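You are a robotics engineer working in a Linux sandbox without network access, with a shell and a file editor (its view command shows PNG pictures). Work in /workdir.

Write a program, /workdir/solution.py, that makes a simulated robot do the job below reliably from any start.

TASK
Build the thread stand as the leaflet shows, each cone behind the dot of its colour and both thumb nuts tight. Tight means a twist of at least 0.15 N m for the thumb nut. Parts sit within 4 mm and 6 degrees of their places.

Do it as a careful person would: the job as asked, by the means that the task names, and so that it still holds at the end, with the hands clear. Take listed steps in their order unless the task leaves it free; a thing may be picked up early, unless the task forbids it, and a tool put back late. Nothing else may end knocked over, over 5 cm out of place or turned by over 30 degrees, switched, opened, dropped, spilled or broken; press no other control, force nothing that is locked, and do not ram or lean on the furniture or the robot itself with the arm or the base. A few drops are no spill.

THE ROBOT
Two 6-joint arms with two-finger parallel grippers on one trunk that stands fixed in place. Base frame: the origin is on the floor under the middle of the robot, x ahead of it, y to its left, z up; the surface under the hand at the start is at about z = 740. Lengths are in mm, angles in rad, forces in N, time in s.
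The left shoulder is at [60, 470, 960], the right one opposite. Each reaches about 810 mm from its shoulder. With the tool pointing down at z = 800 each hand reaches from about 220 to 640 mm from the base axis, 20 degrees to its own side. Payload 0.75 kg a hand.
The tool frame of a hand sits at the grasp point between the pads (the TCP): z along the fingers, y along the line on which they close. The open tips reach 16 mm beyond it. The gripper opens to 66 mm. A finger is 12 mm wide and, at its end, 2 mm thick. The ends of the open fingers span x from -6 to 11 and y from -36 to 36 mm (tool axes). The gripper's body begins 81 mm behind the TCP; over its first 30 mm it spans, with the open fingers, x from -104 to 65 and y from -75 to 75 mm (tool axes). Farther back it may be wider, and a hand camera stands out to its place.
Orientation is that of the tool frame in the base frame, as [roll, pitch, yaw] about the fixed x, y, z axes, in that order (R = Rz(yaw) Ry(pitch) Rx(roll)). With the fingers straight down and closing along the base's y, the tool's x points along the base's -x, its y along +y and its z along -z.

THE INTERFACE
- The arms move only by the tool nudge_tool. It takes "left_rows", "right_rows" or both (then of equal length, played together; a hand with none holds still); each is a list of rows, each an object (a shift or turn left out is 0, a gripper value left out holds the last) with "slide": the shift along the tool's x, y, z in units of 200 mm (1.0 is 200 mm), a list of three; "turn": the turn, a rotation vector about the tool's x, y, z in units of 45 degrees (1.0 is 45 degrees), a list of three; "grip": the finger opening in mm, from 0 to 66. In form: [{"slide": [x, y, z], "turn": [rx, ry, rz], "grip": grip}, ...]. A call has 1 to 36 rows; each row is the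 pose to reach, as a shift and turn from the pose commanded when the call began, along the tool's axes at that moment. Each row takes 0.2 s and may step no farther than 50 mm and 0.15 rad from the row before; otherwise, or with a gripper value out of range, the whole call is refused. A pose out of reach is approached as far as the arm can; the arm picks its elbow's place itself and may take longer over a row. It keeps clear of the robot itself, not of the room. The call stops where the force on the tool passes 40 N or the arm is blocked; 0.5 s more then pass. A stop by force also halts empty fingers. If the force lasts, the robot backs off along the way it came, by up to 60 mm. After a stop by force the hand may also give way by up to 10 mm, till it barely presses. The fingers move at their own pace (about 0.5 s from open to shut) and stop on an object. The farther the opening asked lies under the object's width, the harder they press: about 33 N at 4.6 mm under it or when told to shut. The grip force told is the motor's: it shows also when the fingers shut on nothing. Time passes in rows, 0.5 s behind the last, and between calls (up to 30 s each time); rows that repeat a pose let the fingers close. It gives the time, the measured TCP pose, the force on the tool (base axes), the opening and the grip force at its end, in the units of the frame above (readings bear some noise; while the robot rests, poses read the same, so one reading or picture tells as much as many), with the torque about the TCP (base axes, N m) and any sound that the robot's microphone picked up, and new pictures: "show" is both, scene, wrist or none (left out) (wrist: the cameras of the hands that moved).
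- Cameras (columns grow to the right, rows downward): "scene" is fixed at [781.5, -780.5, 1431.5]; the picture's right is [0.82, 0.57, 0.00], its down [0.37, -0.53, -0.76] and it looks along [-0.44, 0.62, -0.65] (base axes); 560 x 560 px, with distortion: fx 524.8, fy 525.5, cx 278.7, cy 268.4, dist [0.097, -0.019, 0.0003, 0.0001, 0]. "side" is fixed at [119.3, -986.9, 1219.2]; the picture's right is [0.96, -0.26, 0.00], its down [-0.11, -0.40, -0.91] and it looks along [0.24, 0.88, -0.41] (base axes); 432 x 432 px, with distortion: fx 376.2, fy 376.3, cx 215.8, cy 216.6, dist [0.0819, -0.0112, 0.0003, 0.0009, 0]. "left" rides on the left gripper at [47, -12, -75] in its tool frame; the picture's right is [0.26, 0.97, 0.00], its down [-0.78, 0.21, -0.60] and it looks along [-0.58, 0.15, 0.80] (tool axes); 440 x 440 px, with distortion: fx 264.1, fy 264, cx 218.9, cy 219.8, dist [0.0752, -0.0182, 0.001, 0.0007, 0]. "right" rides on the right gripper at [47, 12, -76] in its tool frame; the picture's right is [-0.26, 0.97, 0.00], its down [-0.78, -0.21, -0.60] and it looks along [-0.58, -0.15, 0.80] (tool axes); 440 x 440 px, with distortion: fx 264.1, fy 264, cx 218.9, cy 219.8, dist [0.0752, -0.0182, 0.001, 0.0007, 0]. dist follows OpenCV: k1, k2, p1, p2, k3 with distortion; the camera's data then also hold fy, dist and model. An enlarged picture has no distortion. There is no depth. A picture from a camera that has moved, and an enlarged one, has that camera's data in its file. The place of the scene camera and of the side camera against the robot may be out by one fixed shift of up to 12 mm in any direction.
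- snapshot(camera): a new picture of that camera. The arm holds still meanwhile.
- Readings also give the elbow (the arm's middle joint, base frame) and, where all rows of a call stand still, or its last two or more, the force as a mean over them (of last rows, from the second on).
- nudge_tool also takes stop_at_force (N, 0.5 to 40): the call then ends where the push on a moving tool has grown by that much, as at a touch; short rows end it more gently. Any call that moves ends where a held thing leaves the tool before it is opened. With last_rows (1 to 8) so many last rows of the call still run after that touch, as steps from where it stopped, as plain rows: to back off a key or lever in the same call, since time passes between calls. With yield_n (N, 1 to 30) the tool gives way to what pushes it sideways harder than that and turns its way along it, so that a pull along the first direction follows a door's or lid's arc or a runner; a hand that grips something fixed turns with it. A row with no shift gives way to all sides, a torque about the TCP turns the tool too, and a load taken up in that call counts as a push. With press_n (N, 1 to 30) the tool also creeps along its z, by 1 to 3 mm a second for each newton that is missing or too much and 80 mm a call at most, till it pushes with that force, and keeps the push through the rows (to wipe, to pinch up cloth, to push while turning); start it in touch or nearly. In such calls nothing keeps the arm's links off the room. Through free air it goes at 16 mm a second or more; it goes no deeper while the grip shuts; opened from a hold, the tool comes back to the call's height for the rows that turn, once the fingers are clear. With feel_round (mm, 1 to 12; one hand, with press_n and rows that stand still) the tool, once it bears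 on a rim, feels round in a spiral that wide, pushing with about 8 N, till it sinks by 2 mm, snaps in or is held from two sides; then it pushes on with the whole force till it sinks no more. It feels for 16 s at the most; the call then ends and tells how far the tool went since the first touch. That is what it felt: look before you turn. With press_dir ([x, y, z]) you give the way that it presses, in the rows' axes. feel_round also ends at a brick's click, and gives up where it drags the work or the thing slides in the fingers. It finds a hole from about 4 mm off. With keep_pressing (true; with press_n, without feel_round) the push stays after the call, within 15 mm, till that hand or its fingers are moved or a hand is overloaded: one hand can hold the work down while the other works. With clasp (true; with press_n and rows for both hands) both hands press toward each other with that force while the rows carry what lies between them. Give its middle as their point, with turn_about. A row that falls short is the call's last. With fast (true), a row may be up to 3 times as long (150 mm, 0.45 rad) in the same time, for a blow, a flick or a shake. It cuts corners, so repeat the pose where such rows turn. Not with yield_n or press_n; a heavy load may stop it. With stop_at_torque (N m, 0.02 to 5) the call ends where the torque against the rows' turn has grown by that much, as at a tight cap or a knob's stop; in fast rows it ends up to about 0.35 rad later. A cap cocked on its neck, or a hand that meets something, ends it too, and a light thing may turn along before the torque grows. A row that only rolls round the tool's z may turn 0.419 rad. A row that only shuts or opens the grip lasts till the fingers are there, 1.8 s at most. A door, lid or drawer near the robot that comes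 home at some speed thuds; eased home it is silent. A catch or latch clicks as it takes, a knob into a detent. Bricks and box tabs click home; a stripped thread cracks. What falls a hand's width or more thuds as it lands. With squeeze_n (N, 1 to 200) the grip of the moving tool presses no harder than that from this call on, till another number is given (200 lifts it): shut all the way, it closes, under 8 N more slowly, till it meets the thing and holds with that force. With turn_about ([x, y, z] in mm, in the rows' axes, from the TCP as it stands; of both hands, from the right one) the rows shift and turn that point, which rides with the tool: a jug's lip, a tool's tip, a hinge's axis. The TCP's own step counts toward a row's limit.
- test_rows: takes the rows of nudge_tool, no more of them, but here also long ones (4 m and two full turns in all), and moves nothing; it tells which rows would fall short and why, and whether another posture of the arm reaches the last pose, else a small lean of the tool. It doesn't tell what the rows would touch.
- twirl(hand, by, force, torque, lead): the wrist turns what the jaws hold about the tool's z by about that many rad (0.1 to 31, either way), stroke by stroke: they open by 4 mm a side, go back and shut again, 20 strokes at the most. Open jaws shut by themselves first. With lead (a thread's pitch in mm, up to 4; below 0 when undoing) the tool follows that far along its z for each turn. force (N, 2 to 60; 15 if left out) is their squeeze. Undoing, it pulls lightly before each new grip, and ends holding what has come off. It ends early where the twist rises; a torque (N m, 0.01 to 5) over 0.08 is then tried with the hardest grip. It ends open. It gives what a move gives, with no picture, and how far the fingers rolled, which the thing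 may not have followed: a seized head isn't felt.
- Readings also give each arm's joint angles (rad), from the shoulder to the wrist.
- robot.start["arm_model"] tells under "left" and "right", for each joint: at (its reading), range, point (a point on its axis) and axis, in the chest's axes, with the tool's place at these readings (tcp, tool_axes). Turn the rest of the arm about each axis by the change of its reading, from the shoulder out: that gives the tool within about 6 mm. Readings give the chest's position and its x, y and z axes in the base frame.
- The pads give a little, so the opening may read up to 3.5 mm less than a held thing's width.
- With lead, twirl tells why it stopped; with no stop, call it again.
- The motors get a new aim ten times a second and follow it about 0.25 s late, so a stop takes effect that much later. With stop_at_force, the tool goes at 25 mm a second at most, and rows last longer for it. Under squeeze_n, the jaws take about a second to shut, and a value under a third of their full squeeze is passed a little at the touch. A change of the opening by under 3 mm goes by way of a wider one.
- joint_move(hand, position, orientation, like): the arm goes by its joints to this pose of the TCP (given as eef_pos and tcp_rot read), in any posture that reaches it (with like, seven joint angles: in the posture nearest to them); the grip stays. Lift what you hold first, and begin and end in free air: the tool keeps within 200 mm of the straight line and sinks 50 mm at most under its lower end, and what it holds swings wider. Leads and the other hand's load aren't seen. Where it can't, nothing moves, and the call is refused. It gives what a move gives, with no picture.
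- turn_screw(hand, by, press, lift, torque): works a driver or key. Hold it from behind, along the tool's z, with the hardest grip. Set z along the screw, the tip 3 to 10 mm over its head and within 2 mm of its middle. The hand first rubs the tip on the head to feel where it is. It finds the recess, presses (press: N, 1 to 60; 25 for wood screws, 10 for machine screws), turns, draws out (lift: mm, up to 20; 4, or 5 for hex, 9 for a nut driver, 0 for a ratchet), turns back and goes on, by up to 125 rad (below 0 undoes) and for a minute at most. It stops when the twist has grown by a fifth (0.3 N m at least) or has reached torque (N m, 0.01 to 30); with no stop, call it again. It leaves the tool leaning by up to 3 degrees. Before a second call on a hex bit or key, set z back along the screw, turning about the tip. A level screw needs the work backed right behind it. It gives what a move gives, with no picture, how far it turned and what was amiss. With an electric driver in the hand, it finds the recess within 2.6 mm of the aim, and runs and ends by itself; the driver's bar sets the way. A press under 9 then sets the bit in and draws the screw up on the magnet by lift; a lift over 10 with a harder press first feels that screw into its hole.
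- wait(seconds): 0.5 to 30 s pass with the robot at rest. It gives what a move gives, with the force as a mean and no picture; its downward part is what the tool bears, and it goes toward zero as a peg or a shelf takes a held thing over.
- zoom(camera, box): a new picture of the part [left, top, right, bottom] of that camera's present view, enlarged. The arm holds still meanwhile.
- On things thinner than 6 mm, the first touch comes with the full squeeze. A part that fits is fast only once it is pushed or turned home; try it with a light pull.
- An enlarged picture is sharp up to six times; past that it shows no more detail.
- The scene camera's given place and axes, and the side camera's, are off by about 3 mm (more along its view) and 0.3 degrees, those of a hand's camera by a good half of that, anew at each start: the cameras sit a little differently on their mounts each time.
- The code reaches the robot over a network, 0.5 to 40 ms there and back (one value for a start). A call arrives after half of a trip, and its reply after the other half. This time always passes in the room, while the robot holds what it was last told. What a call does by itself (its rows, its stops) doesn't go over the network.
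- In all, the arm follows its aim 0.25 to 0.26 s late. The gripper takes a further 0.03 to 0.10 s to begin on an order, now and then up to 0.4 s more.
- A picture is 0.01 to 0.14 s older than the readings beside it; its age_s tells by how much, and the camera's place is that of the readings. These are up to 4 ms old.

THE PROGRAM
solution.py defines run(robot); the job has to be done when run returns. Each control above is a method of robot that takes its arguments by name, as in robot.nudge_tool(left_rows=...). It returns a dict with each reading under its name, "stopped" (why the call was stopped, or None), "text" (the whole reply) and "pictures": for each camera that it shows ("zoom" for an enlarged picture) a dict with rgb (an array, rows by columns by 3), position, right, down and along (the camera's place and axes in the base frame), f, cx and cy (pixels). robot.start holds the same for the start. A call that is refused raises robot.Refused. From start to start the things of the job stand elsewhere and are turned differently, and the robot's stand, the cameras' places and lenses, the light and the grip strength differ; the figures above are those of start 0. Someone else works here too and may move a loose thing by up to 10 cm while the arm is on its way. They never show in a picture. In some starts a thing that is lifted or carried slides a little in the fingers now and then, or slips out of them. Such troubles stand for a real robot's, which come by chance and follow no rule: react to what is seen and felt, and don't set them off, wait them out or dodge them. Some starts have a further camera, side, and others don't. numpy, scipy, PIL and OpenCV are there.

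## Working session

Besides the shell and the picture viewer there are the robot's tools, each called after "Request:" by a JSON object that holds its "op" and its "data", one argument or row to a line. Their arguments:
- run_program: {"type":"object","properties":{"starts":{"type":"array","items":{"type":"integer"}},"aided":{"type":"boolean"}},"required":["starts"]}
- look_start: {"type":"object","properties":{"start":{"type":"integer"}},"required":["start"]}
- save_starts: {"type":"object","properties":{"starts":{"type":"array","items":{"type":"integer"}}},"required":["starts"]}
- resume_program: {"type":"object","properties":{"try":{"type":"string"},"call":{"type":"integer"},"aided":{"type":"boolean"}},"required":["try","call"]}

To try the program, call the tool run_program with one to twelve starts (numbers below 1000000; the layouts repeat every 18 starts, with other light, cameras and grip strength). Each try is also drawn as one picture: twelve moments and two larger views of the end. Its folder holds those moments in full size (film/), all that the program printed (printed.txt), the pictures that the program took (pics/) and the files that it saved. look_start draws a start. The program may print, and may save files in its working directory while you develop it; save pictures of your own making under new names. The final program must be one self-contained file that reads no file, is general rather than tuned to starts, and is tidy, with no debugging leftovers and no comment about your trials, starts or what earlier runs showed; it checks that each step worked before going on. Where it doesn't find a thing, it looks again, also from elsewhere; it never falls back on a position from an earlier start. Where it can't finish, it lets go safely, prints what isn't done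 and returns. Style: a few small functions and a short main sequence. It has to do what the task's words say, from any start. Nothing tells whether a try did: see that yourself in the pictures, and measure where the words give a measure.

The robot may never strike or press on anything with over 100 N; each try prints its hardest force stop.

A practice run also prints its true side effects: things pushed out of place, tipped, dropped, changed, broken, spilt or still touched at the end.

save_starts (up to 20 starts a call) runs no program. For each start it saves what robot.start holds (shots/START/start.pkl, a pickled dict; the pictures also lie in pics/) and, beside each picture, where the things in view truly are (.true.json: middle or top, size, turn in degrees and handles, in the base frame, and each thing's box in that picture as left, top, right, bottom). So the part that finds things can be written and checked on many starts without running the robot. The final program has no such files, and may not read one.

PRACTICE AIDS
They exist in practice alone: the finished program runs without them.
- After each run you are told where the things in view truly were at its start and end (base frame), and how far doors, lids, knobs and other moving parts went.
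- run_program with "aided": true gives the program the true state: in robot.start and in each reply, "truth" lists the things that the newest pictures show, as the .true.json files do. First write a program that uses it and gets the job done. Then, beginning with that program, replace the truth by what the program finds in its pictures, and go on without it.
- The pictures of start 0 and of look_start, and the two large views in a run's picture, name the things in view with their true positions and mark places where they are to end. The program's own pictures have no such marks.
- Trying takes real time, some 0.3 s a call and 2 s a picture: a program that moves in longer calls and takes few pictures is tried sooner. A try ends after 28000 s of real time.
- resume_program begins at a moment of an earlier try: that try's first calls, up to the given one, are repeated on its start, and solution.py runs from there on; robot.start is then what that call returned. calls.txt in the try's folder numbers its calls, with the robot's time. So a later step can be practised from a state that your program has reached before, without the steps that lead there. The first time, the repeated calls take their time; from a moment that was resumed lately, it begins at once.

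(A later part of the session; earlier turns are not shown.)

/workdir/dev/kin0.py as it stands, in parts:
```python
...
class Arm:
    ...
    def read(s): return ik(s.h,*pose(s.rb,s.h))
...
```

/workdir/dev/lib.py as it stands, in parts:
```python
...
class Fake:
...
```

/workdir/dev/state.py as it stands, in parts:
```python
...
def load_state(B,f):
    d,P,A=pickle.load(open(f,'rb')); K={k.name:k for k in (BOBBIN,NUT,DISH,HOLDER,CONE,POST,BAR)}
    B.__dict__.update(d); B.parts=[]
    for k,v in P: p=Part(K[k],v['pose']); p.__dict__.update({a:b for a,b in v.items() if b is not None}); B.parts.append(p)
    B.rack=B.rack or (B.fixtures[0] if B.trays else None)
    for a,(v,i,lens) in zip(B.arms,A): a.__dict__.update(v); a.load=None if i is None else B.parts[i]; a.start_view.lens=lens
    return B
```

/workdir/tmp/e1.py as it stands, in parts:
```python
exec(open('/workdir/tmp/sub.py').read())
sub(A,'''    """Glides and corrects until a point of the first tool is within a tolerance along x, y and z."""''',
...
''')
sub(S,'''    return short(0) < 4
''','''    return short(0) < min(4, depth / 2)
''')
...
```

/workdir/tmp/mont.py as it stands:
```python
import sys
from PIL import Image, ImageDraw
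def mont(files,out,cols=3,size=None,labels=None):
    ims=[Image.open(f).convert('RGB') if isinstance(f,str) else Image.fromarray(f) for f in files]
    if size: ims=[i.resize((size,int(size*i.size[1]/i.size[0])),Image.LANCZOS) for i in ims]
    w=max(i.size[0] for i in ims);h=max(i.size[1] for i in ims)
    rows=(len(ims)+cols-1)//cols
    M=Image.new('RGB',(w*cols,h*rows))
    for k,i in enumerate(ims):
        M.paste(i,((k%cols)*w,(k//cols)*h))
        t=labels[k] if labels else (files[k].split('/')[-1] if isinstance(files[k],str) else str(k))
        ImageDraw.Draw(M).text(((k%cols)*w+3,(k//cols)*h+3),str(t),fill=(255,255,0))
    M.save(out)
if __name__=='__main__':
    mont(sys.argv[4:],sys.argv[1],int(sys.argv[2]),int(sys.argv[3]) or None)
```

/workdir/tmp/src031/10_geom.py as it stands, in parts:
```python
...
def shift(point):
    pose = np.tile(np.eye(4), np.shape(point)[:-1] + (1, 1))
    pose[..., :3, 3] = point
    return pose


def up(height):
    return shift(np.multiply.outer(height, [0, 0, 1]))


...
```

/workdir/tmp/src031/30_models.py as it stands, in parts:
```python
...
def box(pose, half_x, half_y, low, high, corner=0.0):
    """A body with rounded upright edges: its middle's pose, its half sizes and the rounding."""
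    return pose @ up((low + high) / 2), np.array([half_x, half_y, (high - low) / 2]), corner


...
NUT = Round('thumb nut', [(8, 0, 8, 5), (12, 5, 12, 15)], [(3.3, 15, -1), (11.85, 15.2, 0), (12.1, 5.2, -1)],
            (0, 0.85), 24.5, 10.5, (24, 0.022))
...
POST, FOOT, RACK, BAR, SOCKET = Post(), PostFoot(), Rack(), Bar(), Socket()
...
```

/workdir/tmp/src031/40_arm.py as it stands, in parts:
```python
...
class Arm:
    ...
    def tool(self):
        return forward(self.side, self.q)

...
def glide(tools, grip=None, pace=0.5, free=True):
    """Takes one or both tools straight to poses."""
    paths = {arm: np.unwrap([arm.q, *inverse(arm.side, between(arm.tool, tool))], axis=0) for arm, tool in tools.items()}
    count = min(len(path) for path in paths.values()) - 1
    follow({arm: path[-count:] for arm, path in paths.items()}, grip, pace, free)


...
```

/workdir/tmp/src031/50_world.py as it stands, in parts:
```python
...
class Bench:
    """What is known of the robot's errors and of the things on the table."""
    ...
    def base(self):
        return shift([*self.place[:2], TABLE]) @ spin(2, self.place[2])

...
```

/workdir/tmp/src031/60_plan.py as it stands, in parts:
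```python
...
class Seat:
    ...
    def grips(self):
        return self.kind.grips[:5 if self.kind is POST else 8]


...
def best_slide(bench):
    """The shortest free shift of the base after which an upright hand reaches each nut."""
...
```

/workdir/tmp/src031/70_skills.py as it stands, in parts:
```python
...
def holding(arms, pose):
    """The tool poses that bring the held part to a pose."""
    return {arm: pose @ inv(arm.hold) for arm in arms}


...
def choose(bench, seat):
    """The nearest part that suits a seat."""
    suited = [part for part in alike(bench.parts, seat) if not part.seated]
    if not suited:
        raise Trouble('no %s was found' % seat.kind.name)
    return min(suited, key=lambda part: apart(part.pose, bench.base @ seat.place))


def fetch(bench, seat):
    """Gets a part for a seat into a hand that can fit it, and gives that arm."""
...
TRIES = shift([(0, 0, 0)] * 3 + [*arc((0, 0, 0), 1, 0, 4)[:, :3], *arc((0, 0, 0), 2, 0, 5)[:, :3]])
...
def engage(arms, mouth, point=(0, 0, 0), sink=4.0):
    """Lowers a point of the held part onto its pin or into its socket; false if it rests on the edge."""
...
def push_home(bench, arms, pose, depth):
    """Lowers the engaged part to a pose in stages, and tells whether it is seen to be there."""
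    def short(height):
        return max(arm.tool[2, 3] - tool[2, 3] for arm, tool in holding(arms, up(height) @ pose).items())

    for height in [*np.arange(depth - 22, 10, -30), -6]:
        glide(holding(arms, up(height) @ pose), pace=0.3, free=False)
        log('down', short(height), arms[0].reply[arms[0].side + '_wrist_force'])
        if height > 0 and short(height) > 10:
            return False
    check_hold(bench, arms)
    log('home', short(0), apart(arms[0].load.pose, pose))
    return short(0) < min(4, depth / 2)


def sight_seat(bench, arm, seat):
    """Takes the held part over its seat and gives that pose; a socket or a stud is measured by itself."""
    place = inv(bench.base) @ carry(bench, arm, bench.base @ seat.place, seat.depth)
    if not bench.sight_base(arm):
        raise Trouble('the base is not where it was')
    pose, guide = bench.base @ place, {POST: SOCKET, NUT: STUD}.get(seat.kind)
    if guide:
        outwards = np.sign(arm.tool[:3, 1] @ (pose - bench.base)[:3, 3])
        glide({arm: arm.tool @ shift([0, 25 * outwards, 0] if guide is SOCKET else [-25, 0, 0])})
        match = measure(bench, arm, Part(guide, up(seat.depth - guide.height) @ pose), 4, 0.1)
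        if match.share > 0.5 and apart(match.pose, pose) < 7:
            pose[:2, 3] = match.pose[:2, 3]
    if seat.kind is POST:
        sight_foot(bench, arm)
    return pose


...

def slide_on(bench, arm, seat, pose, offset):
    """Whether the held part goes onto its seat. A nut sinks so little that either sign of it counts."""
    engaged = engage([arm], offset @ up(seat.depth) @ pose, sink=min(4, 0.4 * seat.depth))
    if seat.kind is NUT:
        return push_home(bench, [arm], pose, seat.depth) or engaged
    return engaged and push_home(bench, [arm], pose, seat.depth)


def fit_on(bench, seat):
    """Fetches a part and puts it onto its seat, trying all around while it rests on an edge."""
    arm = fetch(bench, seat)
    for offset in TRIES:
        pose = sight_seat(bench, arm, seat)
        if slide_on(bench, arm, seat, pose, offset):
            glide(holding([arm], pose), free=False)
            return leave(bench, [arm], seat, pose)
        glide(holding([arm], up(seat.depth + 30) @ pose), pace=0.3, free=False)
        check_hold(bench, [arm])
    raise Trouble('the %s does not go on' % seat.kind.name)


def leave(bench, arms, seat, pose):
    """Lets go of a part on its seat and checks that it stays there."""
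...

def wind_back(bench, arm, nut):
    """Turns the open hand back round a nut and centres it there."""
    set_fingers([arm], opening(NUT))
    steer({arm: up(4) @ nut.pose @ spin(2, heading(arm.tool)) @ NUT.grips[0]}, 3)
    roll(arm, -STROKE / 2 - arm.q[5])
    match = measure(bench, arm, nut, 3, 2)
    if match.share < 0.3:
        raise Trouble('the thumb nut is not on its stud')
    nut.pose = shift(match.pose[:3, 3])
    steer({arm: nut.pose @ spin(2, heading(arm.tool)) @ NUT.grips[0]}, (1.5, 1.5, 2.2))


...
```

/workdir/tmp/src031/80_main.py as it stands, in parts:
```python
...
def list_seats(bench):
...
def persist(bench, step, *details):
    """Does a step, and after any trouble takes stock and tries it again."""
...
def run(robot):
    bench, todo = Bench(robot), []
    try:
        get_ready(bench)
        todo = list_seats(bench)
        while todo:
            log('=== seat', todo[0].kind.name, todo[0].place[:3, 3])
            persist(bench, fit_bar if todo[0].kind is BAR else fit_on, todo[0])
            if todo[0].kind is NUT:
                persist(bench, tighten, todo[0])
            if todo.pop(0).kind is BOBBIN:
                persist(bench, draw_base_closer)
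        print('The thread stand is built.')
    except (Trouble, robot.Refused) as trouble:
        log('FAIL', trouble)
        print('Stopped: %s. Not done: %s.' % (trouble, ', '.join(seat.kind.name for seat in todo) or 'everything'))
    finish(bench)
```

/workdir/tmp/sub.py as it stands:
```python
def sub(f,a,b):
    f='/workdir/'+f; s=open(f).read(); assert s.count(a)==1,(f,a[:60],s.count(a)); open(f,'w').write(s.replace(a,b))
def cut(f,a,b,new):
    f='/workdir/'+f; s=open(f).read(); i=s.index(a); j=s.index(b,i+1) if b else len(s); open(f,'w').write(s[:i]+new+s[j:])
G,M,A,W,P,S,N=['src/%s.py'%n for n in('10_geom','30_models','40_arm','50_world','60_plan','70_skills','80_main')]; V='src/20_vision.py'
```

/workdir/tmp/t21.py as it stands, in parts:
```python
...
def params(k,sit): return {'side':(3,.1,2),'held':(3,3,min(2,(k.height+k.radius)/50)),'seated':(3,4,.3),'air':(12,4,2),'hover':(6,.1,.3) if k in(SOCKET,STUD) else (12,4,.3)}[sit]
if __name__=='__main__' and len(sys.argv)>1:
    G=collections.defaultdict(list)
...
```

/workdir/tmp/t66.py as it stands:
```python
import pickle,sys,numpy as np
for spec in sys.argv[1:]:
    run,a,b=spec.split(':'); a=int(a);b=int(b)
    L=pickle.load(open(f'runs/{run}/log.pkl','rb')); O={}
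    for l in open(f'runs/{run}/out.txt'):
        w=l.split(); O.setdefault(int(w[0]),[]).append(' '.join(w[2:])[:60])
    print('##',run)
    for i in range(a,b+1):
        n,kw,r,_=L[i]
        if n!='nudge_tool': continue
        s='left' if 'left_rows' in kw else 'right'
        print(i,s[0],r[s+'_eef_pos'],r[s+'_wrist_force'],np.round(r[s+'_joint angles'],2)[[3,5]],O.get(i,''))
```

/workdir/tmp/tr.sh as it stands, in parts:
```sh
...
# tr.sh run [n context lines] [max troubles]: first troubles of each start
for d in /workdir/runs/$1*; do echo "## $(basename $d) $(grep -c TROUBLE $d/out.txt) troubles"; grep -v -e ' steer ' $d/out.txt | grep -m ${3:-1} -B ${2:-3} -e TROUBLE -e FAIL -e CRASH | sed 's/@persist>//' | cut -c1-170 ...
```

```bash
cd /workdir; grep -E "TROUBLE|FAIL|CRASH" runs/031*/out.txt | sed 's/runs.031_start//; s/out.txt://; s/@persist>//' | cut -c1-170; awk '/seat post/{f=1} f' runs/031_start135/out.txt | grep -v -e ' steer ' -e ' cross ' | head -120 | cut -c1-120
```

```text
131/306 303s TROUBLE the dish is not where it was fit_on>fetch>pick>grasp>reach_for>sight_grip
131/790 739s TROUBLE a part has slipped out of the fingers fit_bar>lift_bar>pick>check_hold
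133/452 451s TROUBLE stopped in row 7 (left hand): the held thing left the tool; the commanded pose is now the measured one fit_on>sight_seat>carry>travel>follow>send
134/145 114s TROUBLE the bobbin is not where it was fit_on>fetch>pick>grasp>reach_for>sight_grip
134/535 482s TROUBLE stopped in row 5 (left hand): the held thing left the tool; the commanded pose is now the measured one fit_on>fetch>make_room>move_aside>pick>glide>f
134/910 825s TROUBLE a part has slipped out of the fingers fit_on>fetch>pick>check_hold
135/252 240s TROUBLE the dish is not where it was fit_on>fetch>pick>grasp>reach_for>sight_grip
135/793 740s TROUBLE the thumb nut does not sit in its place fit_on>leave
135/932 852s TROUBLE the thumb nut does not sit in its place fit_on>leave
135/1043 932s TROUBLE the thumb nut is not where it was fit_on>fetch>pick>grasp>reach_for>sight_grip
135/1153 1010s TROUBLE the thumb nut is not where it was fit_on>fetch>pick>grasp>reach_for>sight_grip
135/1260 1086s TROUBLE the thumb nut is not where it was fit_on>fetch>pick>grasp>reach_for>sight_grip
135/1260 1086s FAIL the thumb nut is not where it was
583 528s === seat post [160. 11. 16.]
583 528s plan right 104.26 -80.00 189.93 7.00 [300. 60. 900.]
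586 535s measure rack right 1.00 191 [ 0.9 -1.6 1.5] 0.10
588 537s measure rack right 0.97 161 [ 0. 0.6 -0.7] 0.26
591 540s gap 11.10
592 540s measure post right 0.82 32 [ 5.3 0.6 -1.3] 0.18
592 540s hold [-101.2 0.2 30.2] [56.5 0.2] 11.10
594 542s measure rack right 0.99 92 [-0.2 -0.1 1.1] 0.56
595 542s measure rack right 0.93 68 [-7.9 -4.7 -9.3] 3.32
596 542s measure post right 0.93 50 [ 1.5 0.6 -3.3] 2.99
596 542s hold [-101.2 0.2 30.2] [56.5 0.2] 11.10
598 545s measure post right 0.80 45 [ 1.6 1.2 -3.4] 2.44
598 545s hold [-101.2 0.2 30.2] [56.5 0.2] 11.10
600 547s measure post left 0.80 126 [ 1.6 0.6 -0.8] 0.54
602 548s measure post left 0.72 108 [-0.3 -1.1 -4.2] 0.22
607 554s gap 11.30
608 554s measure post left 0.81 95 [-0.3 -0.1 2. ] 0.51
608 554s hold [ 22.6 -0.3 187.8] [-6.4 0.3] 11.30
610 557s travel 54.44 1 7 6
613 563s measure post left 0.77 118 [0.4 0.4 0. ] 0.23
613 563s hold [ 22.8 0.2 187.7] [-6.6 0. ] 11.10
614 563s base left 0.99 82 [ 0.3 0.2 1. 0.5 -0.1 -0.1]
616 565s measure socket left 0.69 91 [-0.2 -0.6 -0. ] 0.10
617 565s measure foot left 0.93 41 [ 0.3 -0.2 -0. ] 0.71
621 570s engage [ 0. 0.2 -10. ] 0.20 -1.00 3.10
622 571s down 5.86 3.20 -3.80 14.60
623 571s measure post left 0.78 84 [-1.8 1.2 1.5] 0.70
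623 571s hold [ 23.9 -1. 186. ] [-6.5 0.4] 11.10
623 571s home 1.43 3.70
627 574s measure post left 0.72 108 [ 0.7 -2. -1.7] 0.39
627 574s === seat post [-160. 11. 16.]
627 574s direct 0.20 right 0.00
630 578s measure post right 0.67 99 [ 5.9 -0.9 0.2] 2.38
632 579s measure post right 0.76 127 [-6.1 3. -0.6] 0.25
636 584s gap 11.10
637 584s measure post right 0.84 88 [ 1.5 -0.5 1.6] 1.11
637 584s hold [ -0.6 -0.4 187.7] [0.8 0.3] 11.10
639 585s measure rack right 1.00 352 [-2.6 0.5 -1.2] 0.16
640 585s measure rack right 0.79 193 [ -5.9 1.5 -30.4] 2.42
641 585s measure post right 0.79 117 [-3.1 0.6 -2.5] 0.29
641 585s hold [ 2.5 0.2 190.2] [-0.7 -0. ] 11.10
643 588s measure post right 0.72 107 [ 0.1 -0.1 -0.2] 0.06
643 588s hold [ 2.4 0. 190.4] [-0.7 -0. ] 11.10
644 588s base right 1.00 73 [ 0.3 1.5 0.5 0.3 -0.2 0. ]
646 590s measure socket right 0.63 90 [ 0.9 -0.1 -0.1] 0.14
647 590s measure foot right 0.68 30 [0.3 0.2 0. ] 0.13
656 599s engage [-0.1 -0.3 -8.7] 0.20 1.00 2.80
657 600s down 4.82 5.10 4.50 12.10
658 600s measure post right 0.69 73 [-3.2 -1.9 0.1] 0.78
658 600s hold [ 5.5 -1.2 190.2] [-1.7 0.4] 11.10
658 600s home -1.08 1.03
662 604s measure post right 0.82 117 [ 0.3 -0.4 0.3] 0.23
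662 604s === seat guide bar [ 0. 11. 216.]
662 604s plan right [ 6 15 7] 10.12
663 606s plan left [-12 15 7] 17.55
666 611s measure guide bar right 0.81 211 [ 0.7 -1. 1.6] 0.19
668 612s measure guide bar right 0.83 217 [-0.5 -0.2 -0.5] 0.19
673 617s measure guide bar left 0.87 242 [1.4 1.1 1.2] 0.44
676 619s measure guide bar left 0.83 215 [-0.7 0.2 -1.5] 0.76
679 622s gap 21.60 22.30
680 622s measure guide bar right 0.81 191 [ 0.3 0.1 -0.5] 0.15
680 622s hold [-133. -0.1 48.4] [-14.7 6.1] 21.60
681 622s measure guide bar left 0.80 188 [-0.1 -0.1 -0.5] 0.88
681 622s hold [-134. 0.6 48.2] [-14.4 -11.8] 22.30
683 624s measure guide bar right 0.80 189 [-0.3 0.2 -0.1] 0.26
683 624s hold [-133.1 0.1 48.6] [-14.6 5.9] 21.60
684 624s measure guide bar left 0.79 188 [ 0.3 -0.1 0.8] 1.23
684 624s hold [-134.3 0.7 47.4] [-14.1 -11.9] 22.30
687 631s measure guide bar right 0.78 184 [-0.9 -0.1 -1.6] 2.22
687 631s hold [-132.7 0.9 50.2] [-15.3 3.8] 21.20
688 631s measure guide bar left 0.76 181 [ 0.9 -0.1 0.8] 2.45
688 631s hold [-134.8 1.4 46.6] [-13.8 -9.2] 21.80
689 631s measure post right 0.79 77 [-0.7 -0. -0.1] 0.16
690 631s measure post left 0.78 77 [ 0.8 -0.1 0. ] 0.07
694 636s engage [-0.3 -1.4 -9.3] 0.20 -0.30 3.90
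697 639s engage [ 1.6 1.8 -10.9] 0.70 1.00 3.80
698 640s down 6.64 -7.90 -6.60 2.60
699 640s measure guide bar right 0.75 162 [-1.2 -0.5 -1. ] 1.50
699 640s hold [-132.2 2.1 51.2] [-15.9 1.6] 21.40
700 640s measure guide bar left 0.71 143 [-1.1 -0.7 -1.9] 2.67
700 640s hold [-134.7 0.4 48.6] [-14.8 -6. ] 21.60
700 640s home 0.85 2.33
703 644s measure guide bar right 0.81 191 [ 0.2 -0. 0.7] 0.15
704 644s measure guide bar left 0.77 179 [0.2 0.4 0.3] 0.68
704 644s === seat thumb nut [160. 11. 230.]
704 644s direct 8.74 right -40.00
707 655s measure thumb nut right 0.72 130 [-1.3 1. -2. ] 1.12
709 656s measure thumb nut right 0.76 135 [-0.5 -0.8 -0.5] 1.60
712 660s gap 23.50
713 660s measure thumb nut right 0.76 101 [-0.3 0.7 0.7] 2.31
713 660s hold [-6.2 0.1 16.7] [36.2 -0.2] 23.50
715 661s measure thumb nut right 0.67 90 [ 0. -0. 0.1] 2.56
715 661s hold [-6.2 0.1 16.7] [36.2 -0.2] 23.50
717 666s measure thumb nut right 0.57 77 [ 0.2 -1.3 1.7] 4.35
718 666s swung 0.65 66 13.32
718 666s hold [-6.1 0.4 14.5] [39.5 -0.6] 23.50
719 666s base right 1.00 44 [-1.3 -0.5 -0.2 -0. -0. 0.1]
721 668s measure stud right 0.00 0 [0. 0. 0.] 0.00
727 675s engage [0.9 0.8 0.1] 11.00 17.80 4.90
728 676s down 11.02 -1.20 -4.40 1.20
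729 676s measure thumb nut right 0.54 73 [ 0. 0.1 -0. ] 1.46
730 676s swung 0.70 71 14.08
730 676s hold [-6.1 0.4 14.6] [39.3 -0.6] 23.50
730 676s home 4.95 1.87
732 678s measure thumb nut right 0.65 85 [-0. -0.4 0. ] 2.47
732 678s hold [-6.4 0.4 14.3] [41.1 -0.9] 23.30
734 680s measure thumb nut right 0.65 85 [ 0. -0.1 -0. ] 1.26
734 680s hold [-6.4 0.4 14.3] [41.4 -1. ] 23.30
735 680s base right 0.00 0 [0. 0. 0. 0. 0. 0.]
737 681s measure stud right 0.00 0 [0. 0. 0.] 0.00
743 689s engage [ 2.2 3. 23.2] -0.80 -1.60 16.90
744 690s down 34.83 1.40 2.60 19.80
745 690s measure thumb nut right 0.75 100 [-0.2 0.7 -1.2] 1.79
745 690s hold [-7. 0.1 15.6] [42.8 -0.3] 23.30
745 690s home 27.80 4.03
747 691s measure thumb nut right 0.67 89 [-0. 0.5 -0.1] 2.06
747 691s hold [-6.7 0. 15.9] [41.3 0.1] 23.30
749 693s measure thumb nut right 0.79 104 [-0.1 -0. 0. ] 0.59
749 693s hold [-6.7 -0.1 15.9] [41.4 0.4] 23.30
750 693s base right 0.00 0 [0. 0. 0. 0. 0. 0.]
```

View /workdir/runs/031_start135/film.png

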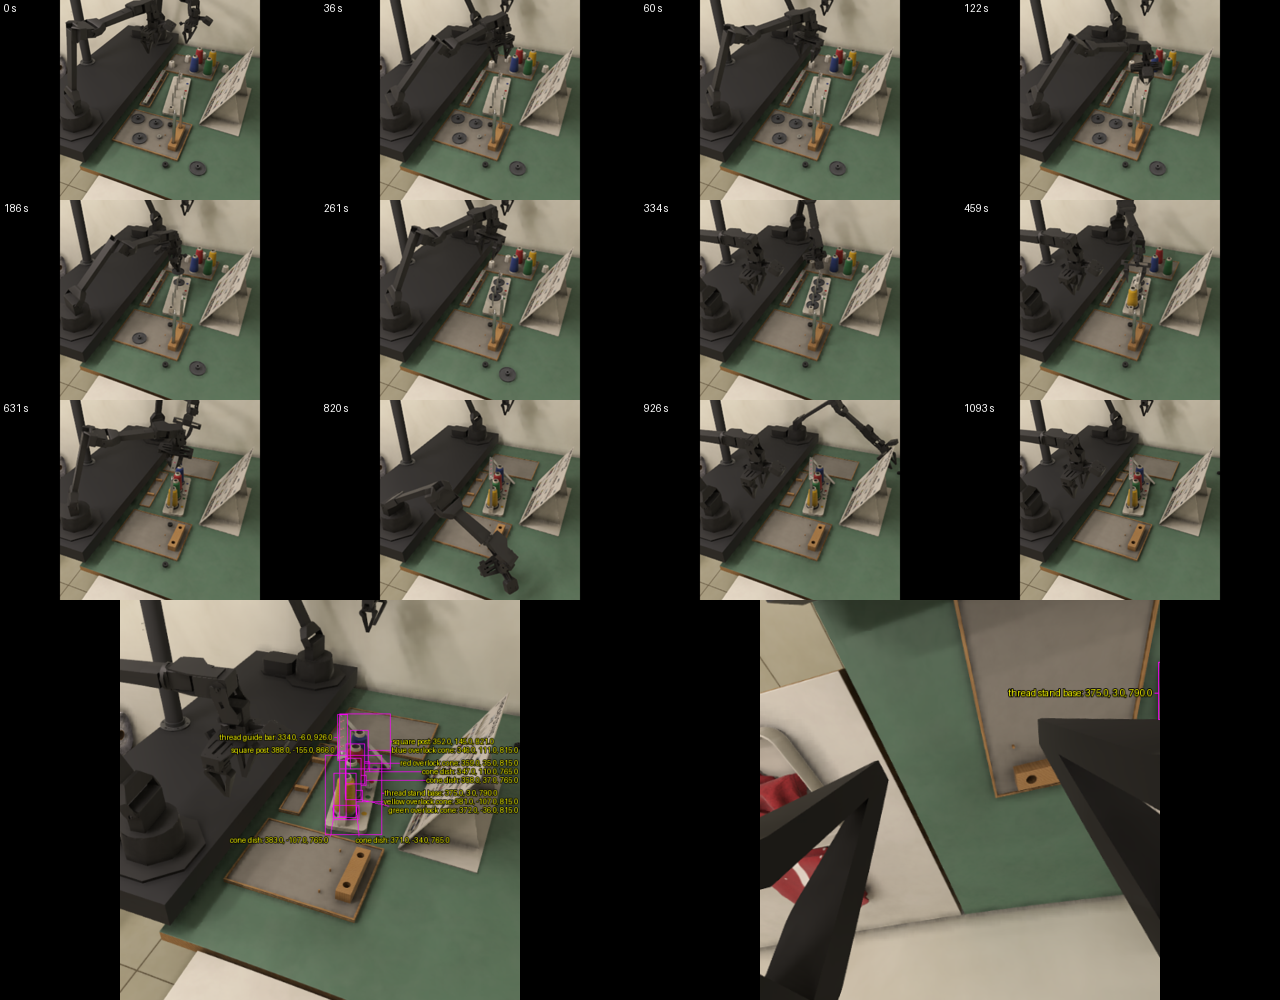

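```bash
cd /workdir && python3 tmp/t66.py 031_start135:716:744; python3 tmp/mont.py tmp/o.jpg 4 330 runs/031_start135/m0{717,719,721,729,732,734,735,737}.jpg; for d in runs/02[6-9]*/ runs/03*/; do awk -v d=$(basename $d) '/=== seat/{n=($5=="thumb")} n&&$3=="direct"{s=$4" "$5" "$6} n&&$4=="stud"{t=$6" "$7} n&&$3=="engage"&&s{sub(/.*engage/,"");print s,"|",t,"|",$0,d; s=""}' $d/out.txt; done | sort -k3,3n | awk '$3>15||$3<-15{print} {c[$3]++} END{for(k in c)print k,c[k]}'
```

```text
## 031_start135
716 r [334.2, 151.3, 1024.0] [-8.5, -16.5, -4.4] [0.43 1.19] 
720 r [331.5, 131.4, 1010.6] [11.5, 20.5, 3.2] [0.81 0.99] 
722 r [337.0, 152.7, 1006.6] [-0.9, -1.1, 1.8] [0.75 0.92] ['steer [ 0.6 -1.3 -3.5]']
723 r [338.4, 149.6, 998.9] [-3.2, -4.3, 1.5] [0.75 0.94] ['steer [-0.5 1.4 3.4]']
724 r [337.5, 151.3, 1005.2] [9.0, 17.1, 0.3] [0.76 0.92] ['steer [ 0.3 -0.2 -2.4]']
725 r [337.2, 151.5, 998.6] [0.5, 1.5, 3.2] [0.78 0.91] ['steer [ 0.9 -0.4 -1.9]']
726 r [338.1, 151.4, 995.1] [-10.1, -16.8, -2.8] [0.77 0.92] ['steer [ 0.1 -0.3 1.8]']
727 r [339.0, 151.7, 992.8] [11.0, 17.8, 4.9] [0.82 0.86] ['engage [0.9 0.8 0.1] 11.00 17.80 4.90']
728 r [339.2, 152.3, 991.7] [-1.2, -4.4, 1.2] [0.83 0.85] ['down 11.02 -1.20 -4.40 1.20']
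731 r [338.8, 150.6, 1023.0] [-9.6, -18.3, -5.9] [0.66 1.01] 
733 r [339.3, 150.7, 1016.9] [12.7, 23.3, 1.1] [0.76 0.92] 
736 r [335.6, 136.2, 1015.5] [8.9, 17.5, 5.0] [0.96 0.79] 
738 r [339.4, 151.3, 1015.9] [-7.1, -12.8, 2.0] [0.84 0.83] ['steer [ -1.6 -0.6 -13.4]']
739 r [339.4, 152.3, 1015.6] [2.5, 3.2, 12.1] [0.85 0.81] ['steer [ -1.7 -1.6 -13.2]']
740 r [338.9, 152.5, 1015.6] [-5.6, -7.8, 10.7] [0.85 0.82] ['steer [ -1.1 -1.9 -13. ]']
741 r [338.1, 152.2, 1015.7] [4.9, 8.5, 18.6] [0.85 0.82] ['steer [ -0.3 -1.7 -13.5]']
742 r [340.1, 151.8, 1015.6] [2.4, 2.6, 13.5] [0.87 0.8 ] ['steer [ -1.8 -1.5 -19.2]']
743 r [340.1, 153.2, 1015.4] [-0.8, -1.6, 16.9] [0.9  0.75] ['engage [ 2.2 3. 23.2] -0.80 -1.60 16.90']
744 r [339.8, 153.1, 1015.4] [1.4, 2.6, 19.8] [0.91 0.75] ['down 34.83 1.40 2.60 19.80']
11.80 right -40.00 | 0.14 5 |  [ -1. -0.2 -11. ] 12.80 23.60 2.60 031_start135
15.92 left -40.00 | 0.00 0 |  [ 1.3 0.6 -4.5] 3.50 -6.30 14.00 028_start85
18.42 left -40.00 | 0.00 0 |  [ 0.9 0.8 -6.1] 5.60 -9.70 15.50 031_start139
6.81 right -40.00 | 0.00 0 |  [ 0.2 -1.6 -6.1] 11.40 19.20 1.20 026_start45
7.54 left -40.00 | 0.00 0 |  [ 2.3 0.5 -4.5] 1.70 -2.50 12.90 026_start47
8.69 right -40.00 | 0.74 28 |  [-2. 1. -3.9] 8.70 16.90 2.20 028_start81
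8.74 right -40.00 | 0.00 0 |  [0.9 0.8 0.1] 11.00 17.80 4.90 031_start135
9.74 left -40.00 | 0.91 32 |  [ -0.6 1.5 -10.5] 1.60 -2.60 3.90 030_start121
3.25 left 20.00 | 0.92 35 |  [ 2.3 -1.2 -5.8] 5.60 -2.90 10.90 026_start64
4.79 left 20.00 | 0.89 34 |  [ 2.3 -0.9 -5.8] 3.80 -2.60 9.70 030_start115
4.80 left 20.00 | 0.87 33 |  [ 2.3 -1.4 -6.3] 5.60 -2.20 9.30 029_start107
4.81 left 20.00 | 0.89 34 |  [ 1.8 -0.8 -6.1] 5.50 -1.80 11.90 031_start133
4.88 left 20.00 | 0.92 35 |  [ 2.5 -1.3 -5.6] 5.00 -2.60 10.30 029_start97
20.00 5
10.00 28
-40.00 8
-10.00 6
0.00 44
```

View /workdir/tmp/o.jpg

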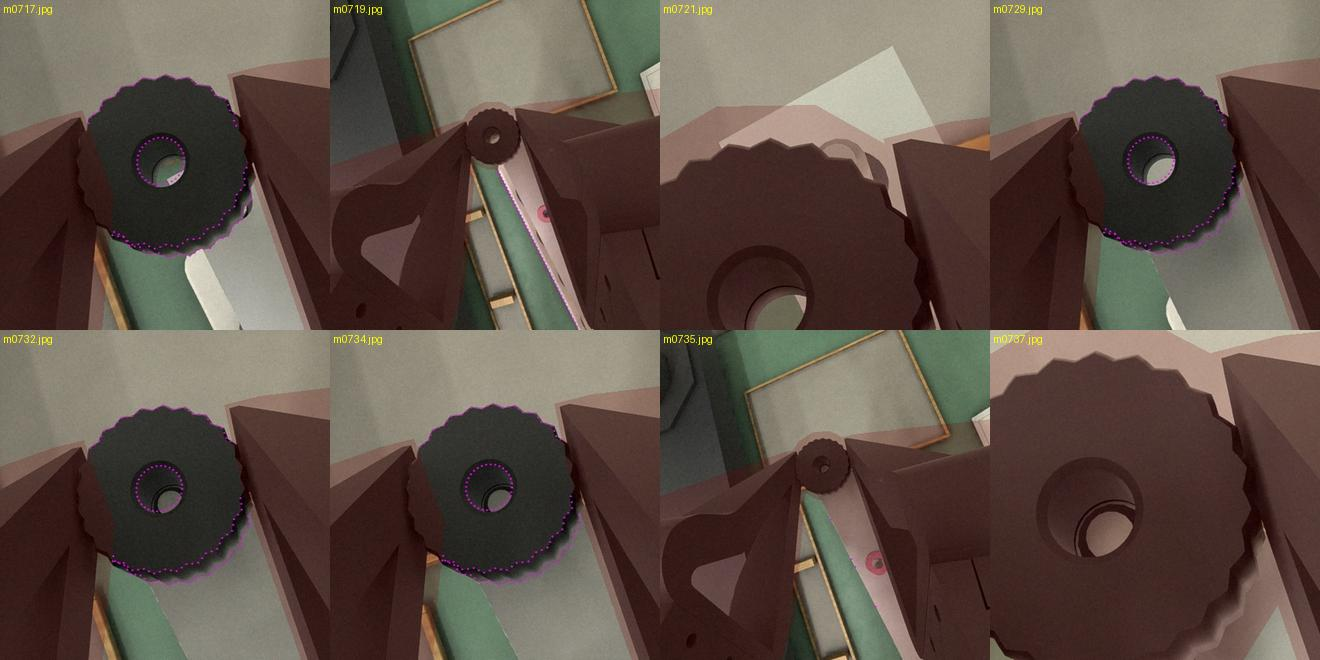

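```bash
cd /workdir && cat > tmp/e2.py <<'E'
exec(open('/workdir/tmp/sub.py').read())
sub(S,'''    return short(0) < min(4, depth / 2)
''','''    return short(0) < 4
''')
cut(S,'def slide_on(','def fit_on(','')
sub(S,'''        if slide_on(bench, arm, seat, pose, offset):
''','''        if engage([arm], offset @ up(seat.depth) @ pose) and push_home(bench, [arm], pose, seat.depth):
''')
sub(S,'''def wind_back(''','''def start_nut(bench, seat):
    """Puts a nut onto its stud. One that has caught draws its post along, so it is never lifted far again."""
    arm = fetch(bench, seat)
    pose = sight_seat(bench, arm, seat)
    for offset in TRIES[[0, 7, 9, 11, 8, 10]]:
        if engage([arm], offset @ up(seat.depth) @ pose, sink=0.4 * seat.depth):
            break
    glide(holding([arm], up(-8) @ pose), pace=0.3, free=False)
    glide(holding([arm], pose), free=False)
    leave(bench, [arm], seat, pose)


def wind_back(''')
sub(P,"5 if self.kind is POST else 8","5 if self.kind in (POST, NUT) else 8")
sub(N,'''            persist(bench, fit_bar if todo[0].kind is BAR else fit_on, todo[0])
            if todo[0].kind is NUT:
                persist(bench, tighten, todo[0])
''','''            for step in {BAR: [fit_bar], NUT: [start_nut, tighten]}.get(todo[0].kind, [fit_on]):
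                persist(bench, step, todo[0])
''')
E
python3 tmp/e2.py; cat tmp/t12.py; cat dev/state.py; cat dev/replay.py; cat dev/survey.py
```

```text
exec(open('dev/dry.py').read()); exec(open('dev/state.py').read())
def locate_base(B,arm,moved=0): B.place[:2]+=best_slide(B)[:2]*.7; LOGS.append('pull')
def dry(B,n):
    t=time.time(); TIME[0]=0; LOGS.clear(); seat=None; B.reserved=[]
    try:
        for seat in list_seats(B):
            LOGS.append(seat.kind.name[0].upper()); (fit_bar if seat.kind is BAR else fit_on)(B,seat)
            if seat.kind is BOBBIN: draw_base_closer(B)
    except Trouble as e: print('!!!!',seat.kind.name,e)
    print(n,round(TIME[0]),round(time.time()-t),' '.join(l.replace(' ','') for l in LOGS if len(sys.argv)>2 or l[0] in 'tUpr'),flush=True)
for n in eval(sys.argv[1]):
    if os.path.exists(f'tmp/state{n}.pkl'): dry(load_state(Bench(Fake(n%18)),f'tmp/state{n}.pkl'),n)
def save_state(B,f):
    ix=lambda p:None if p is None else B.parts.index(p)
    pickle.dump(({k:v for k,v in B.__dict__.items() if k not in('robot','arms','parts','seats')},[(p.kind.name,{k:v for k,v in p.__dict__.items() if k!='kind'}) for p in B.parts],
      [({k:v for k,v in a.__dict__.items() if k not in('robot','reply','start_view','load')},ix(a.load),a.start_view.lens) for a in B.arms]),open(f,'wb'))
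def load_state(B,f):
    d,P,A=pickle.load(open(f,'rb')); K={k.name:k for k in (BOBBIN,NUT,DISH,HOLDER,CONE,POST,BAR)}
    B.__dict__.update(d); B.parts=[]
    for k,v in P: p=Part(K[k],v['pose']); p.__dict__.update({a:b for a,b in v.items() if b is not None}); B.parts.append(p)
    B.rack=B.rack or (B.fixtures[0] if B.trays else None)
    for a,(v,i,lens) in zip(B.arms,A): a.__dict__.update(v); a.load=None if i is None else B.parts[i]; a.start_view.lens=lens
    return B
# usage: replay.py run call[,call..] -> runs/RUN/state<call>.pkl (bench state just before the call after it)
import os,sys,glob,pickle,tempfile
os.environ['OPENBLAS_NUM_THREADS']='1'
R='/workdir/runs/'+sys.argv[1]; CALLS=sorted(map(int,sys.argv[2].split(',')))
from functools import partial
exec(compile(open(R+'/solution.py').read(),R+'/solution.py','exec'))
exec(open('/workdir/dev/state.py').read())
os.chdir(tempfile.mkdtemp())
OLD=pickle.load(open(R+'/log.pkl','rb')); PICS=sorted(glob.glob(R+'/pics/*_zoom.png'),key=lambda f:int(os.path.basename(f).split('_')[0]))
rgb=lambda f:cv2.imread(f)[:,:,::-1].copy()
BB=[]; init=Bench.__init__
def init2(s,r): init(s,r); BB.append(s)
Bench.__init__=init2
class Replay:
    class Refused(Exception): pass
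    def __init__(s):
        s.start=OLD[0][2]; s.i=0
        for k,v in s.start['pictures'].items(): v['rgb']=rgb(f'{R}/pics/000_{k}.png')
    def __getattr__(s,name):
        def f(**kw):
            if kw.get('camera')=='scene' and kw.get('box')==[130,70,530,470]: return {'pictures':{'zoom':{'rgb':rgb(PICS.pop(0))}}}
            if s.i in CALLS:
                save_state(BB[0],f'{R}/state{s.i}.pkl')
                if s.i==CALLS[-1]: os._exit(0)
            s.i+=1; n,k,r,_=OLD[s.i]; assert n==name,(s.i,n,name)
            if name=='zoom': r['pictures']['zoom']['rgb']=rgb(PICS.pop(0))
            return r
        return f
run(Replay()); print('ran to the end',open('out.txt').read()[-200:])
# usage: survey.py run [k]  -> runs/RUN/survey<k>.pkl (views) + surveystate<k>.pkl, for the k-th look_around
import sys
K=int(sys.argv[2]) if len(sys.argv)>2 else 0
sys.argv=[sys.argv[0],sys.argv[1],'999999']
src=open('/workdir/dev/replay.py').read()
exec(src[:src.index('run(Replay())')])
N=[0]; WIDE=[None]; nb=Bench.note_bar; nr=Bench.note_round_parts
def pack(V): return [dict(v.__dict__,image=cv2.imencode('.png',v.image.astype(np.uint8))[1],covered=cv2.imencode('.png',v.covered)[1]) for v in V]
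def nb2(s,v): WIDE[0]=v; nb(s,v)
def nr2(s,v):
    if N[0]==K:
        pickle.dump((pack(WIDE[0]),pack(v)),open(f'{R}/survey{K}.pkl','wb')); save_state(s,f'{R}/surveystate{K}.pkl'); os._exit(0)
    N[0]+=1; nr(s,v)
Bench.note_bar=nb2; Bench.note_round_parts=nr2
run(Replay())
```

```bash
cd /workdir && cat dev/dry.py; sed -i 's/(fit_bar if seat.kind is BAR else fit_on)(B,seat)/{BAR:fit_bar,NUT:start_nut}.get(seat.kind,fit_on)(B,seat)/' tmp/t12.py; ls tmp/state*.pkl | tr '\n' ' '; for n in 130 131 132 133 134 135 136 137 138 139 140 141; do echo $n $(grep -m1 "=== seat" runs/031_start$n/out.txt | cut -d' ' -f1); done > tmp/l.txt; time (cat tmp/l.txt | xargs -P2 -L1 sh -c 'timeout 250 python3 dev/replay.py 031_start$0 $1; cp runs/031_start$0/state$1.pkl tmp/state$0.pkl')
```

```text
exec(open('/workdir/dev/lib.py').read())
KINDS={k.name:k for k in (BOBBIN,NUT,DISH,HOLDER,CONE,POST,BAR)}
def drybench(n):
    B=Bench(Fake(n)); B.colours=['blue','red','green','yellow']
    B.place,B.trays,B.fixtures,B.leaflet,P=pickle.load(open(f'/workdir/tmp/bench{n}.pkl','rb')); B.parts=[Part(KINDS[k],p,c) for k,p,c in P]; return B
TIME=[0]; LOGS=[]
def follow(paths,grip=None,pace=2.0,free=True):
    TIME[0]+=.7+.2*((np.max([a.lengths(p) for a,p in paths.items()],0)/pace).astype(int)+1).sum()
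    if pace==.6: LOGS.append('tight')
    for a,p in paths.items():
        if a.leeway(p[-1]).min()<-.05 and pace<.6: LOGS.append('UNREACH%s'%np.degrees(p[-1]).round())
        a.errors=a.errors*0; a.play=a.play*0; a.reading=np.array(p[-1]); a.gap=a.gap if grip is None else grip
LAST=[None]
def set_fingers(arms,grip):
    for a in arms: a.gap=grip or LAST[0].kind.width
def measure(bench,arm,part,*a,**k):
    LAST[0]=part if part.kind is not RACK else Part(POST,part.pose); v=arm.start_view; v.pose=arm.tool@arm.mount; return Match(part.pose,1,100)
Bench.sight_base=lambda *a,**k:True
def log(*a,**k):
    if a[0] in('relay','direct','plan'): LOGS.append(' '.join(str(np.round(x)) if not isinstance(x,str) else x[0] for x in a).replace('.0',''))
tmp/state0.pkl tmp/state1.pkl tmp/state10.pkl tmp/state11.pkl tmp/state12.pkl tmp/state13.pkl tmp/state15.pkl tmp/state16.pkl tmp/state2.pkl tmp/state23.pkl tmp/state25.pkl tmp/state28.pkl tmp/state3.pkl tmp/state32.pkl tmp/state34.pkl tmp/state35.pkl tmp/state36.pkl tmp/state38.pkl tmp/state39.pkl tmp/state4.pkl tmp/state40.pkl tmp/state42.pkl tmp/state44.pkl tmp/state45.pkl tmp/state47.pkl tmp/state48.pkl tmp/state49.pkl tmp/state5.pkl tmp/state51.pkl tmp/state54.pkl tmp/state55.pkl tmp/state59.pkl tmp/state6.pkl tmp/state60.pkl tmp/state62.pkl tmp/state64.pkl tmp/state7.pkl tmp/state70.pkl tmp/state8.pkl tmp/state9.pkl 
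real	2m31.592s
user	4m52.869s
sys	0m4.194s
```

```bash
cd /workdir && cat > tmp/t68.py <<'E'
exec(open('dev/dry.py').read())
def teleport(B,upto):
    B.reserved=[]; B.place[:2]+=best_slide(B)[:2]*.7; seats=list_seats(B)
    while seats[0].kind is not upto:
        s=seats.pop(0); p=choose(B,s); p.pose=B.base@s.place; p.seated=True
        if s.kind is BAR: B.fixtures.append(box(p.pose,172,17,-200,0))
    return seats
if __name__=='__main__':
  for n in eval(sys.argv[1]):
    B=load_state(Bench(Fake(n%18)),f'tmp/state{n}.pkl'); LOGS.clear()
    try:
        for seat in teleport(B,NUT): LOGS.append('|'); start_nut(B,seat)
    except Trouble as e: LOGS.append('!!!!'+str(e))
    print(n,n%18,' '.join(l.replace(' ','_') for l in LOGS),flush=True)
E
(python3 tmp/t68.py 23,25,28,32,34,35,36,38,39,40,42,44,130,131,132,133,134,135 & python3 tmp/t68.py 45,47,48,49,51,54,55,59,60,62,64,70,136,137,138,139,140,141; wait) | sort -k2,2n
```

```text
36 0 | r_[286.___0._740.]_8 d_3_l_0 tight tight | d_1_r_0
54 0 | r_[286.___0._740.]_8 d_3_l_0 tight tight | d_1_r_0
55 1 | r_[334.___0._740.]_7 d_3_l_0 | d_1_r_0
38 2 | r_[346.___0._740.]_7 tight d_3_l_0 | d_5_r_10
39 3 | r_[334.___0._740.]_8 tight d_3_l_0 | d_2_r_10
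130 4 | r_[346.___0._740.]_8 d_4_l_0 tight tight | d_5_r_10
40 4 | r_[346.___0._740.]_8 d_4_l_0 tight tight | d_5_r_10
131 5 | r_[346.___0._740.]_7 tight d_3_l_0 | d_5_r_10
23 5 | r_[346.___0._740.]_7 tight d_3_l_0 | d_5_r_10
59 5 | r_[346.___0._740.]_7 tight d_3_l_0 | d_5_r_10
132 6 | r_[322.___0._740.]_7 d_3_l_0 | d_5_r_10
42 6 | r_[334.___0._740.]_7 d_3_l_0 | d_5_r_10
60 6 | r_[334.___0._740.]_7 tight d_3_l_0 | d_5_r_10
133 7 | r_[_298._-144.__746.]_10 d_5_l_20 | d_2_r_10
25 7 | r_[_298._-144.__746.]_10 d_5_l_20 | d_2_r_10
134 8 | r_[382.___0._740.]_12 tight d_5_l_-10 tight | d_3_r_0
44 8 | r_[382.___0._740.]_12 tight d_5_l_-10 tight | d_3_r_0
62 8 | r_[382.___0._740.]_12 tight d_5_l_-10 tight | d_3_r_0
135 9 | r_[298._-96._740.]_17 tight d_8_l_20 | d_3_r_0
45 9 | r_[298._-96._740.]_18 tight d_8_l_20 | d_3_r_0
136 10 | r_[334.___0._740.]_7 tight d_3_l_0 | d_2_r_10
28 10 | r_[334.___0._740.]_7 tight d_3_l_0 | d_2_r_10
64 10 | r_[334.___0._740.]_7 tight d_3_l_0 tight tight tight | d_2_r_10
137 11 | r_[310.__48._740.]_14 d_6_l_-10 | d_3_r_0
47 11 | r_[_250._-192.__746.]_14 r_[_250._-192.__746.]_14 r_[_250._-192.__746.]_14 r_[_250._-192.__746.]_14 !!!!the_thumb_nut_is_out_of_reach
138 12 | r_[322.___0._740.]_7 tight d_3_l_0 | d_12_r_10
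48 12 | r_[322.___0._740.]_7 tight d_3_l_0 | r_[322.___0._740.]_10 d_5_r_10
139 13 | r_[_250._-192.__746.]_15 r_[_250._-192.__746.]_14 r_[_250._-192.__746.]_14 r_[_250._-192.__746.]_14 !!!!the_thumb_nut_is_out_of_reach
49 13 | r_[_250._-192.__746.]_15 r_[_250._-192.__746.]_14 r_[_250._-192.__746.]_14 r_[_250._-192.__746.]_14 !!!!the_thumb_nut_is_out_of_reach
140 14 | r_[298.___0._740.]_7 d_3_l_0 | d_2_r_10
32 14 | r_[298.___0._740.]_7 d_3_l_0 | d_2_r_10
141 15 | r_[286._-48._740.]_8 tight d_3_l_0 tight tight tight | d_2_r_10
51 15 | r_[286._-48._740.]_8 tight d_3_l_0 tight tight tight | d_2_r_10
34 16 | r_[310.___0._740.]_7 tight d_3_l_0 tight tight | d_1_r_0
70 16 | r_[310.___0._740.]_7 tight d_3_l_0 tight tight | d_1_r_0
35 17 | r_[_298._-144.__746.]_10 tight d_5_l_20 tight | d_2_r_10
```

```bash
cd /workdir && cat > tmp/e3.py <<'E'
exec(open('/workdir/tmp/sub.py').read())
sub(P,"5 if self.kind in (POST, NUT) else 8","5 if self.kind is POST else 8")
sub(S,'''        outwards = np.sign(arm.tool[:3, 1] @ (pose - bench.base)[:3, 3])
        glide({arm: arm.tool @ shift([0, 25 * outwards, 0] if guide is SOCKET else [-25, 0, 0])})
''','''        x, y = arm.tool[:3, :2].T * [1, 1, 0]
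        aside = 25 * y * np.sign(y @ (pose - bench.base)[:3, 3]) if guide is SOCKET else -27 * x / (x @ x)
        glide({arm: shift(aside) @ arm.tool})
''')
E
python3 tmp/e3.py
grep -E "TROUBLE|FAIL|DROP|TRUE" runs/030_start1{10,12,14,18,22}/out.txt | sed 's/runs.030_start//; s/out.txt://; s/@persist>//' | awk '/DROP post/{f=1;s=substr($1,1,3)} f&&substr($1,1,3)==s' | cut -c1-150 | awk '{k=$0; sub(/^[^ ]+ [^ ]+ /,"",k); if(!(k in S)) print; S[k]=1}'; grep -h "DROP post" runs/030*/out.txt | wc -l;  ls runs/0*/survey*.pkl | grep -v state | tr '\n' ' '
```

```text
110/1245 1028s DROP post 0 [ 513.7 -239. 801. ] 0.00 @
110/1245 1028s TROUBLE dropped fit_on>sight_seat>carry>travel>follow>send
110/1345 1065s TRUE green overlock cone 573.00 199.00 791.00 63 108.58
110/1345 1065s TRUE square post 414.00 -299.00 765.00 99 162.54
110/1345 1065s TRUE mine post [ 564.8 -261.3 717.4] 83.62
110/1345 1065s TROUBLE the post cannot be passed from hand to hand fit_on>fetch>hand_over>best_handover
110/1441 1130s TRUE green overlock cone 573.00 199.00 791.00 63 109.27
110/1441 1130s TRUE square post 414.00 -299.00 765.00 99 13.92
110/1441 1130s TRUE mine post [ 413.1 -301.2 751.3] 87.79
110/1441 1130s TRUE mine cone [ 537.9 -248.1 747.4] 95.44
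110/1537 1195s TRUE green overlock cone 573.00 199.00 791.00 63 109.45
110/1537 1195s TRUE square post 414.00 -299.00 765.00 99 78.49
110/1537 1195s TRUE mine post [ 484.6 -324.1 741.5] 97.37
110/1537 1195s FAIL skip the post cannot be passed from hand to hand
110/1537 1195s FAIL the post cannot be passed from hand to hand
112/916 789s DROP post 3 [444.1 -83.9 815.7] 0.00 @
112/1016 827s TRUE square post 536.00 -70.00 751.00 93 87.77
112/1016 827s TRUE mine post [ 521.2 -152.2 778.1] 124.62
112/1112 892s TRUE square post 536.00 -70.00 751.00 93 121.16
112/1112 892s TRUE mine post [ 535.5 -190.9 759.5] 84.89
112/1208 957s TRUE square post 536.00 -70.00 751.00 93 79.47
112/1208 957s TRUE mine post [ 537.9 -149.4 751.5] 84.68
114/2535 2249s DROP post 7 [297.1 58.7 949. ] 0.00 @
114/2535 2249s TROUBLE dropped fit_on>fetch>hand_over>travel>follow>send
114/2595 2276s TROUBLE there is no free way for the left arm recover>look_around>look_around><genexpr>>survey>travel
114/2691 2324s TRUE cone dish 417.00 35.00 768.00 155 96.66
114/2691 2324s TRUE cone holder 466.00 92.00 776.00 0 18.20
114/2691 2324s TRUE red overlock cone 202.00 -58.00 766.00 95 5.92
114/2691 2324s TRUE square post 307.00 138.00 746.00 90 39.84
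114/2691 2324s TRUE mine post [269.5 151.5 746. ] 89.77
114/2691 2324s TRUE mine cone [202.7 -58.8 760.2] 91.97
114/2787 2390s TRUE cone dish 417.00 35.00 768.00 155 96.16
114/2787 2390s TRUE cone holder 466.00 92.00 776.00 0 18.27
114/2787 2390s TRUE red overlock cone 202.00 -58.00 766.00 95 3.44
114/2787 2390s TRUE square post 307.00 138.00 746.00 90 103.54
114/2787 2390s TRUE mine post [272.6 40.7 753.9] 89.76
114/2787 2390s TRUE mine cone [203.4 -59.2 763.1] 95.55
118/1060 895s DROP post 4 [369.4 28.6 993.2] 0.00 @
118/1160 936s TRUE square post 550.00 38.00 746.00 90 19.47
118/1160 936s TRUE mine post [550.8 18.6 744.8] 90.40
118/1256 1002s TRUE square post 550.00 38.00 746.00 90 21.27
118/1256 1002s TRUE mine post [549.6 16.8 747.7] 89.91
118/1352 1058s TRUE square post 550.00 38.00 746.00 90 21.21
118/1352 1058s TRUE mine post [549.5 16.8 746.3] 89.98
122/1004 865s DROP post 2 [ 442.5 -114.7 907.9] 0.00 @
122/1104 907s TRUE square post 528.00 -103.00 746.00 90 132.08
122/1104 907s TRUE mine post [ 434.8 -195.5 731.8] 91.50
122/1200 974s TRUE square post 528.00 -103.00 746.00 90 294.58
122/1200 974s TRUE mine post [ 194.7 -298.6 735.4] 89.72
122/1347 1097s TRUE square post 528.00 -103.00 746.00 90 318.03
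122/1347 1097s TRUE mine post [ 198. -241.4 742. ] 89.13
122/1443 1149s TRUE square post 528.00 -103.00 746.00 90 318.49
122/1443 1149s TRUE mine post [ 196.7 -241.3 732.2] 89.31
122/1539 1202s TRUE square post 528.00 -103.00 746.00 90 317.91
122/1539 1202s TRUE mine post [ 195.8 -241.3 735. ] 89.48
8
runs/025_start23/survey0.pkl runs/025_start25/survey0.pkl runs/025_start28/survey0.pkl runs/025_start32/survey0.pkl runs/025_start34/survey0.pkl runs/025_start35/survey0.pkl runs/025_start36/survey0.pkl runs/025_start38/survey0.pkl runs/025_start39/survey0.pkl runs/025_start40/survey0.pkl runs/025_start42/survey0.pkl runs/025_start44/survey0.pkl runs/026_start45/survey0.pkl runs/026_start47/survey0.pkl runs/026_start48/survey0.pkl runs/026_start49/survey0.pkl runs/026_start51/survey0.pkl runs/026_start51/survey1.pkl runs/026_start54/survey0.pkl runs/026_start55/survey0.pkl runs/026_start59/survey0.pkl runs/026_start60/survey0.pkl runs/026_start62/survey0.pkl runs/026_start64/survey0.pkl runs/026_start70/survey0.pkl runs/027_start12/survey0.pkl runs/029_start104/survey0.pkl 
```

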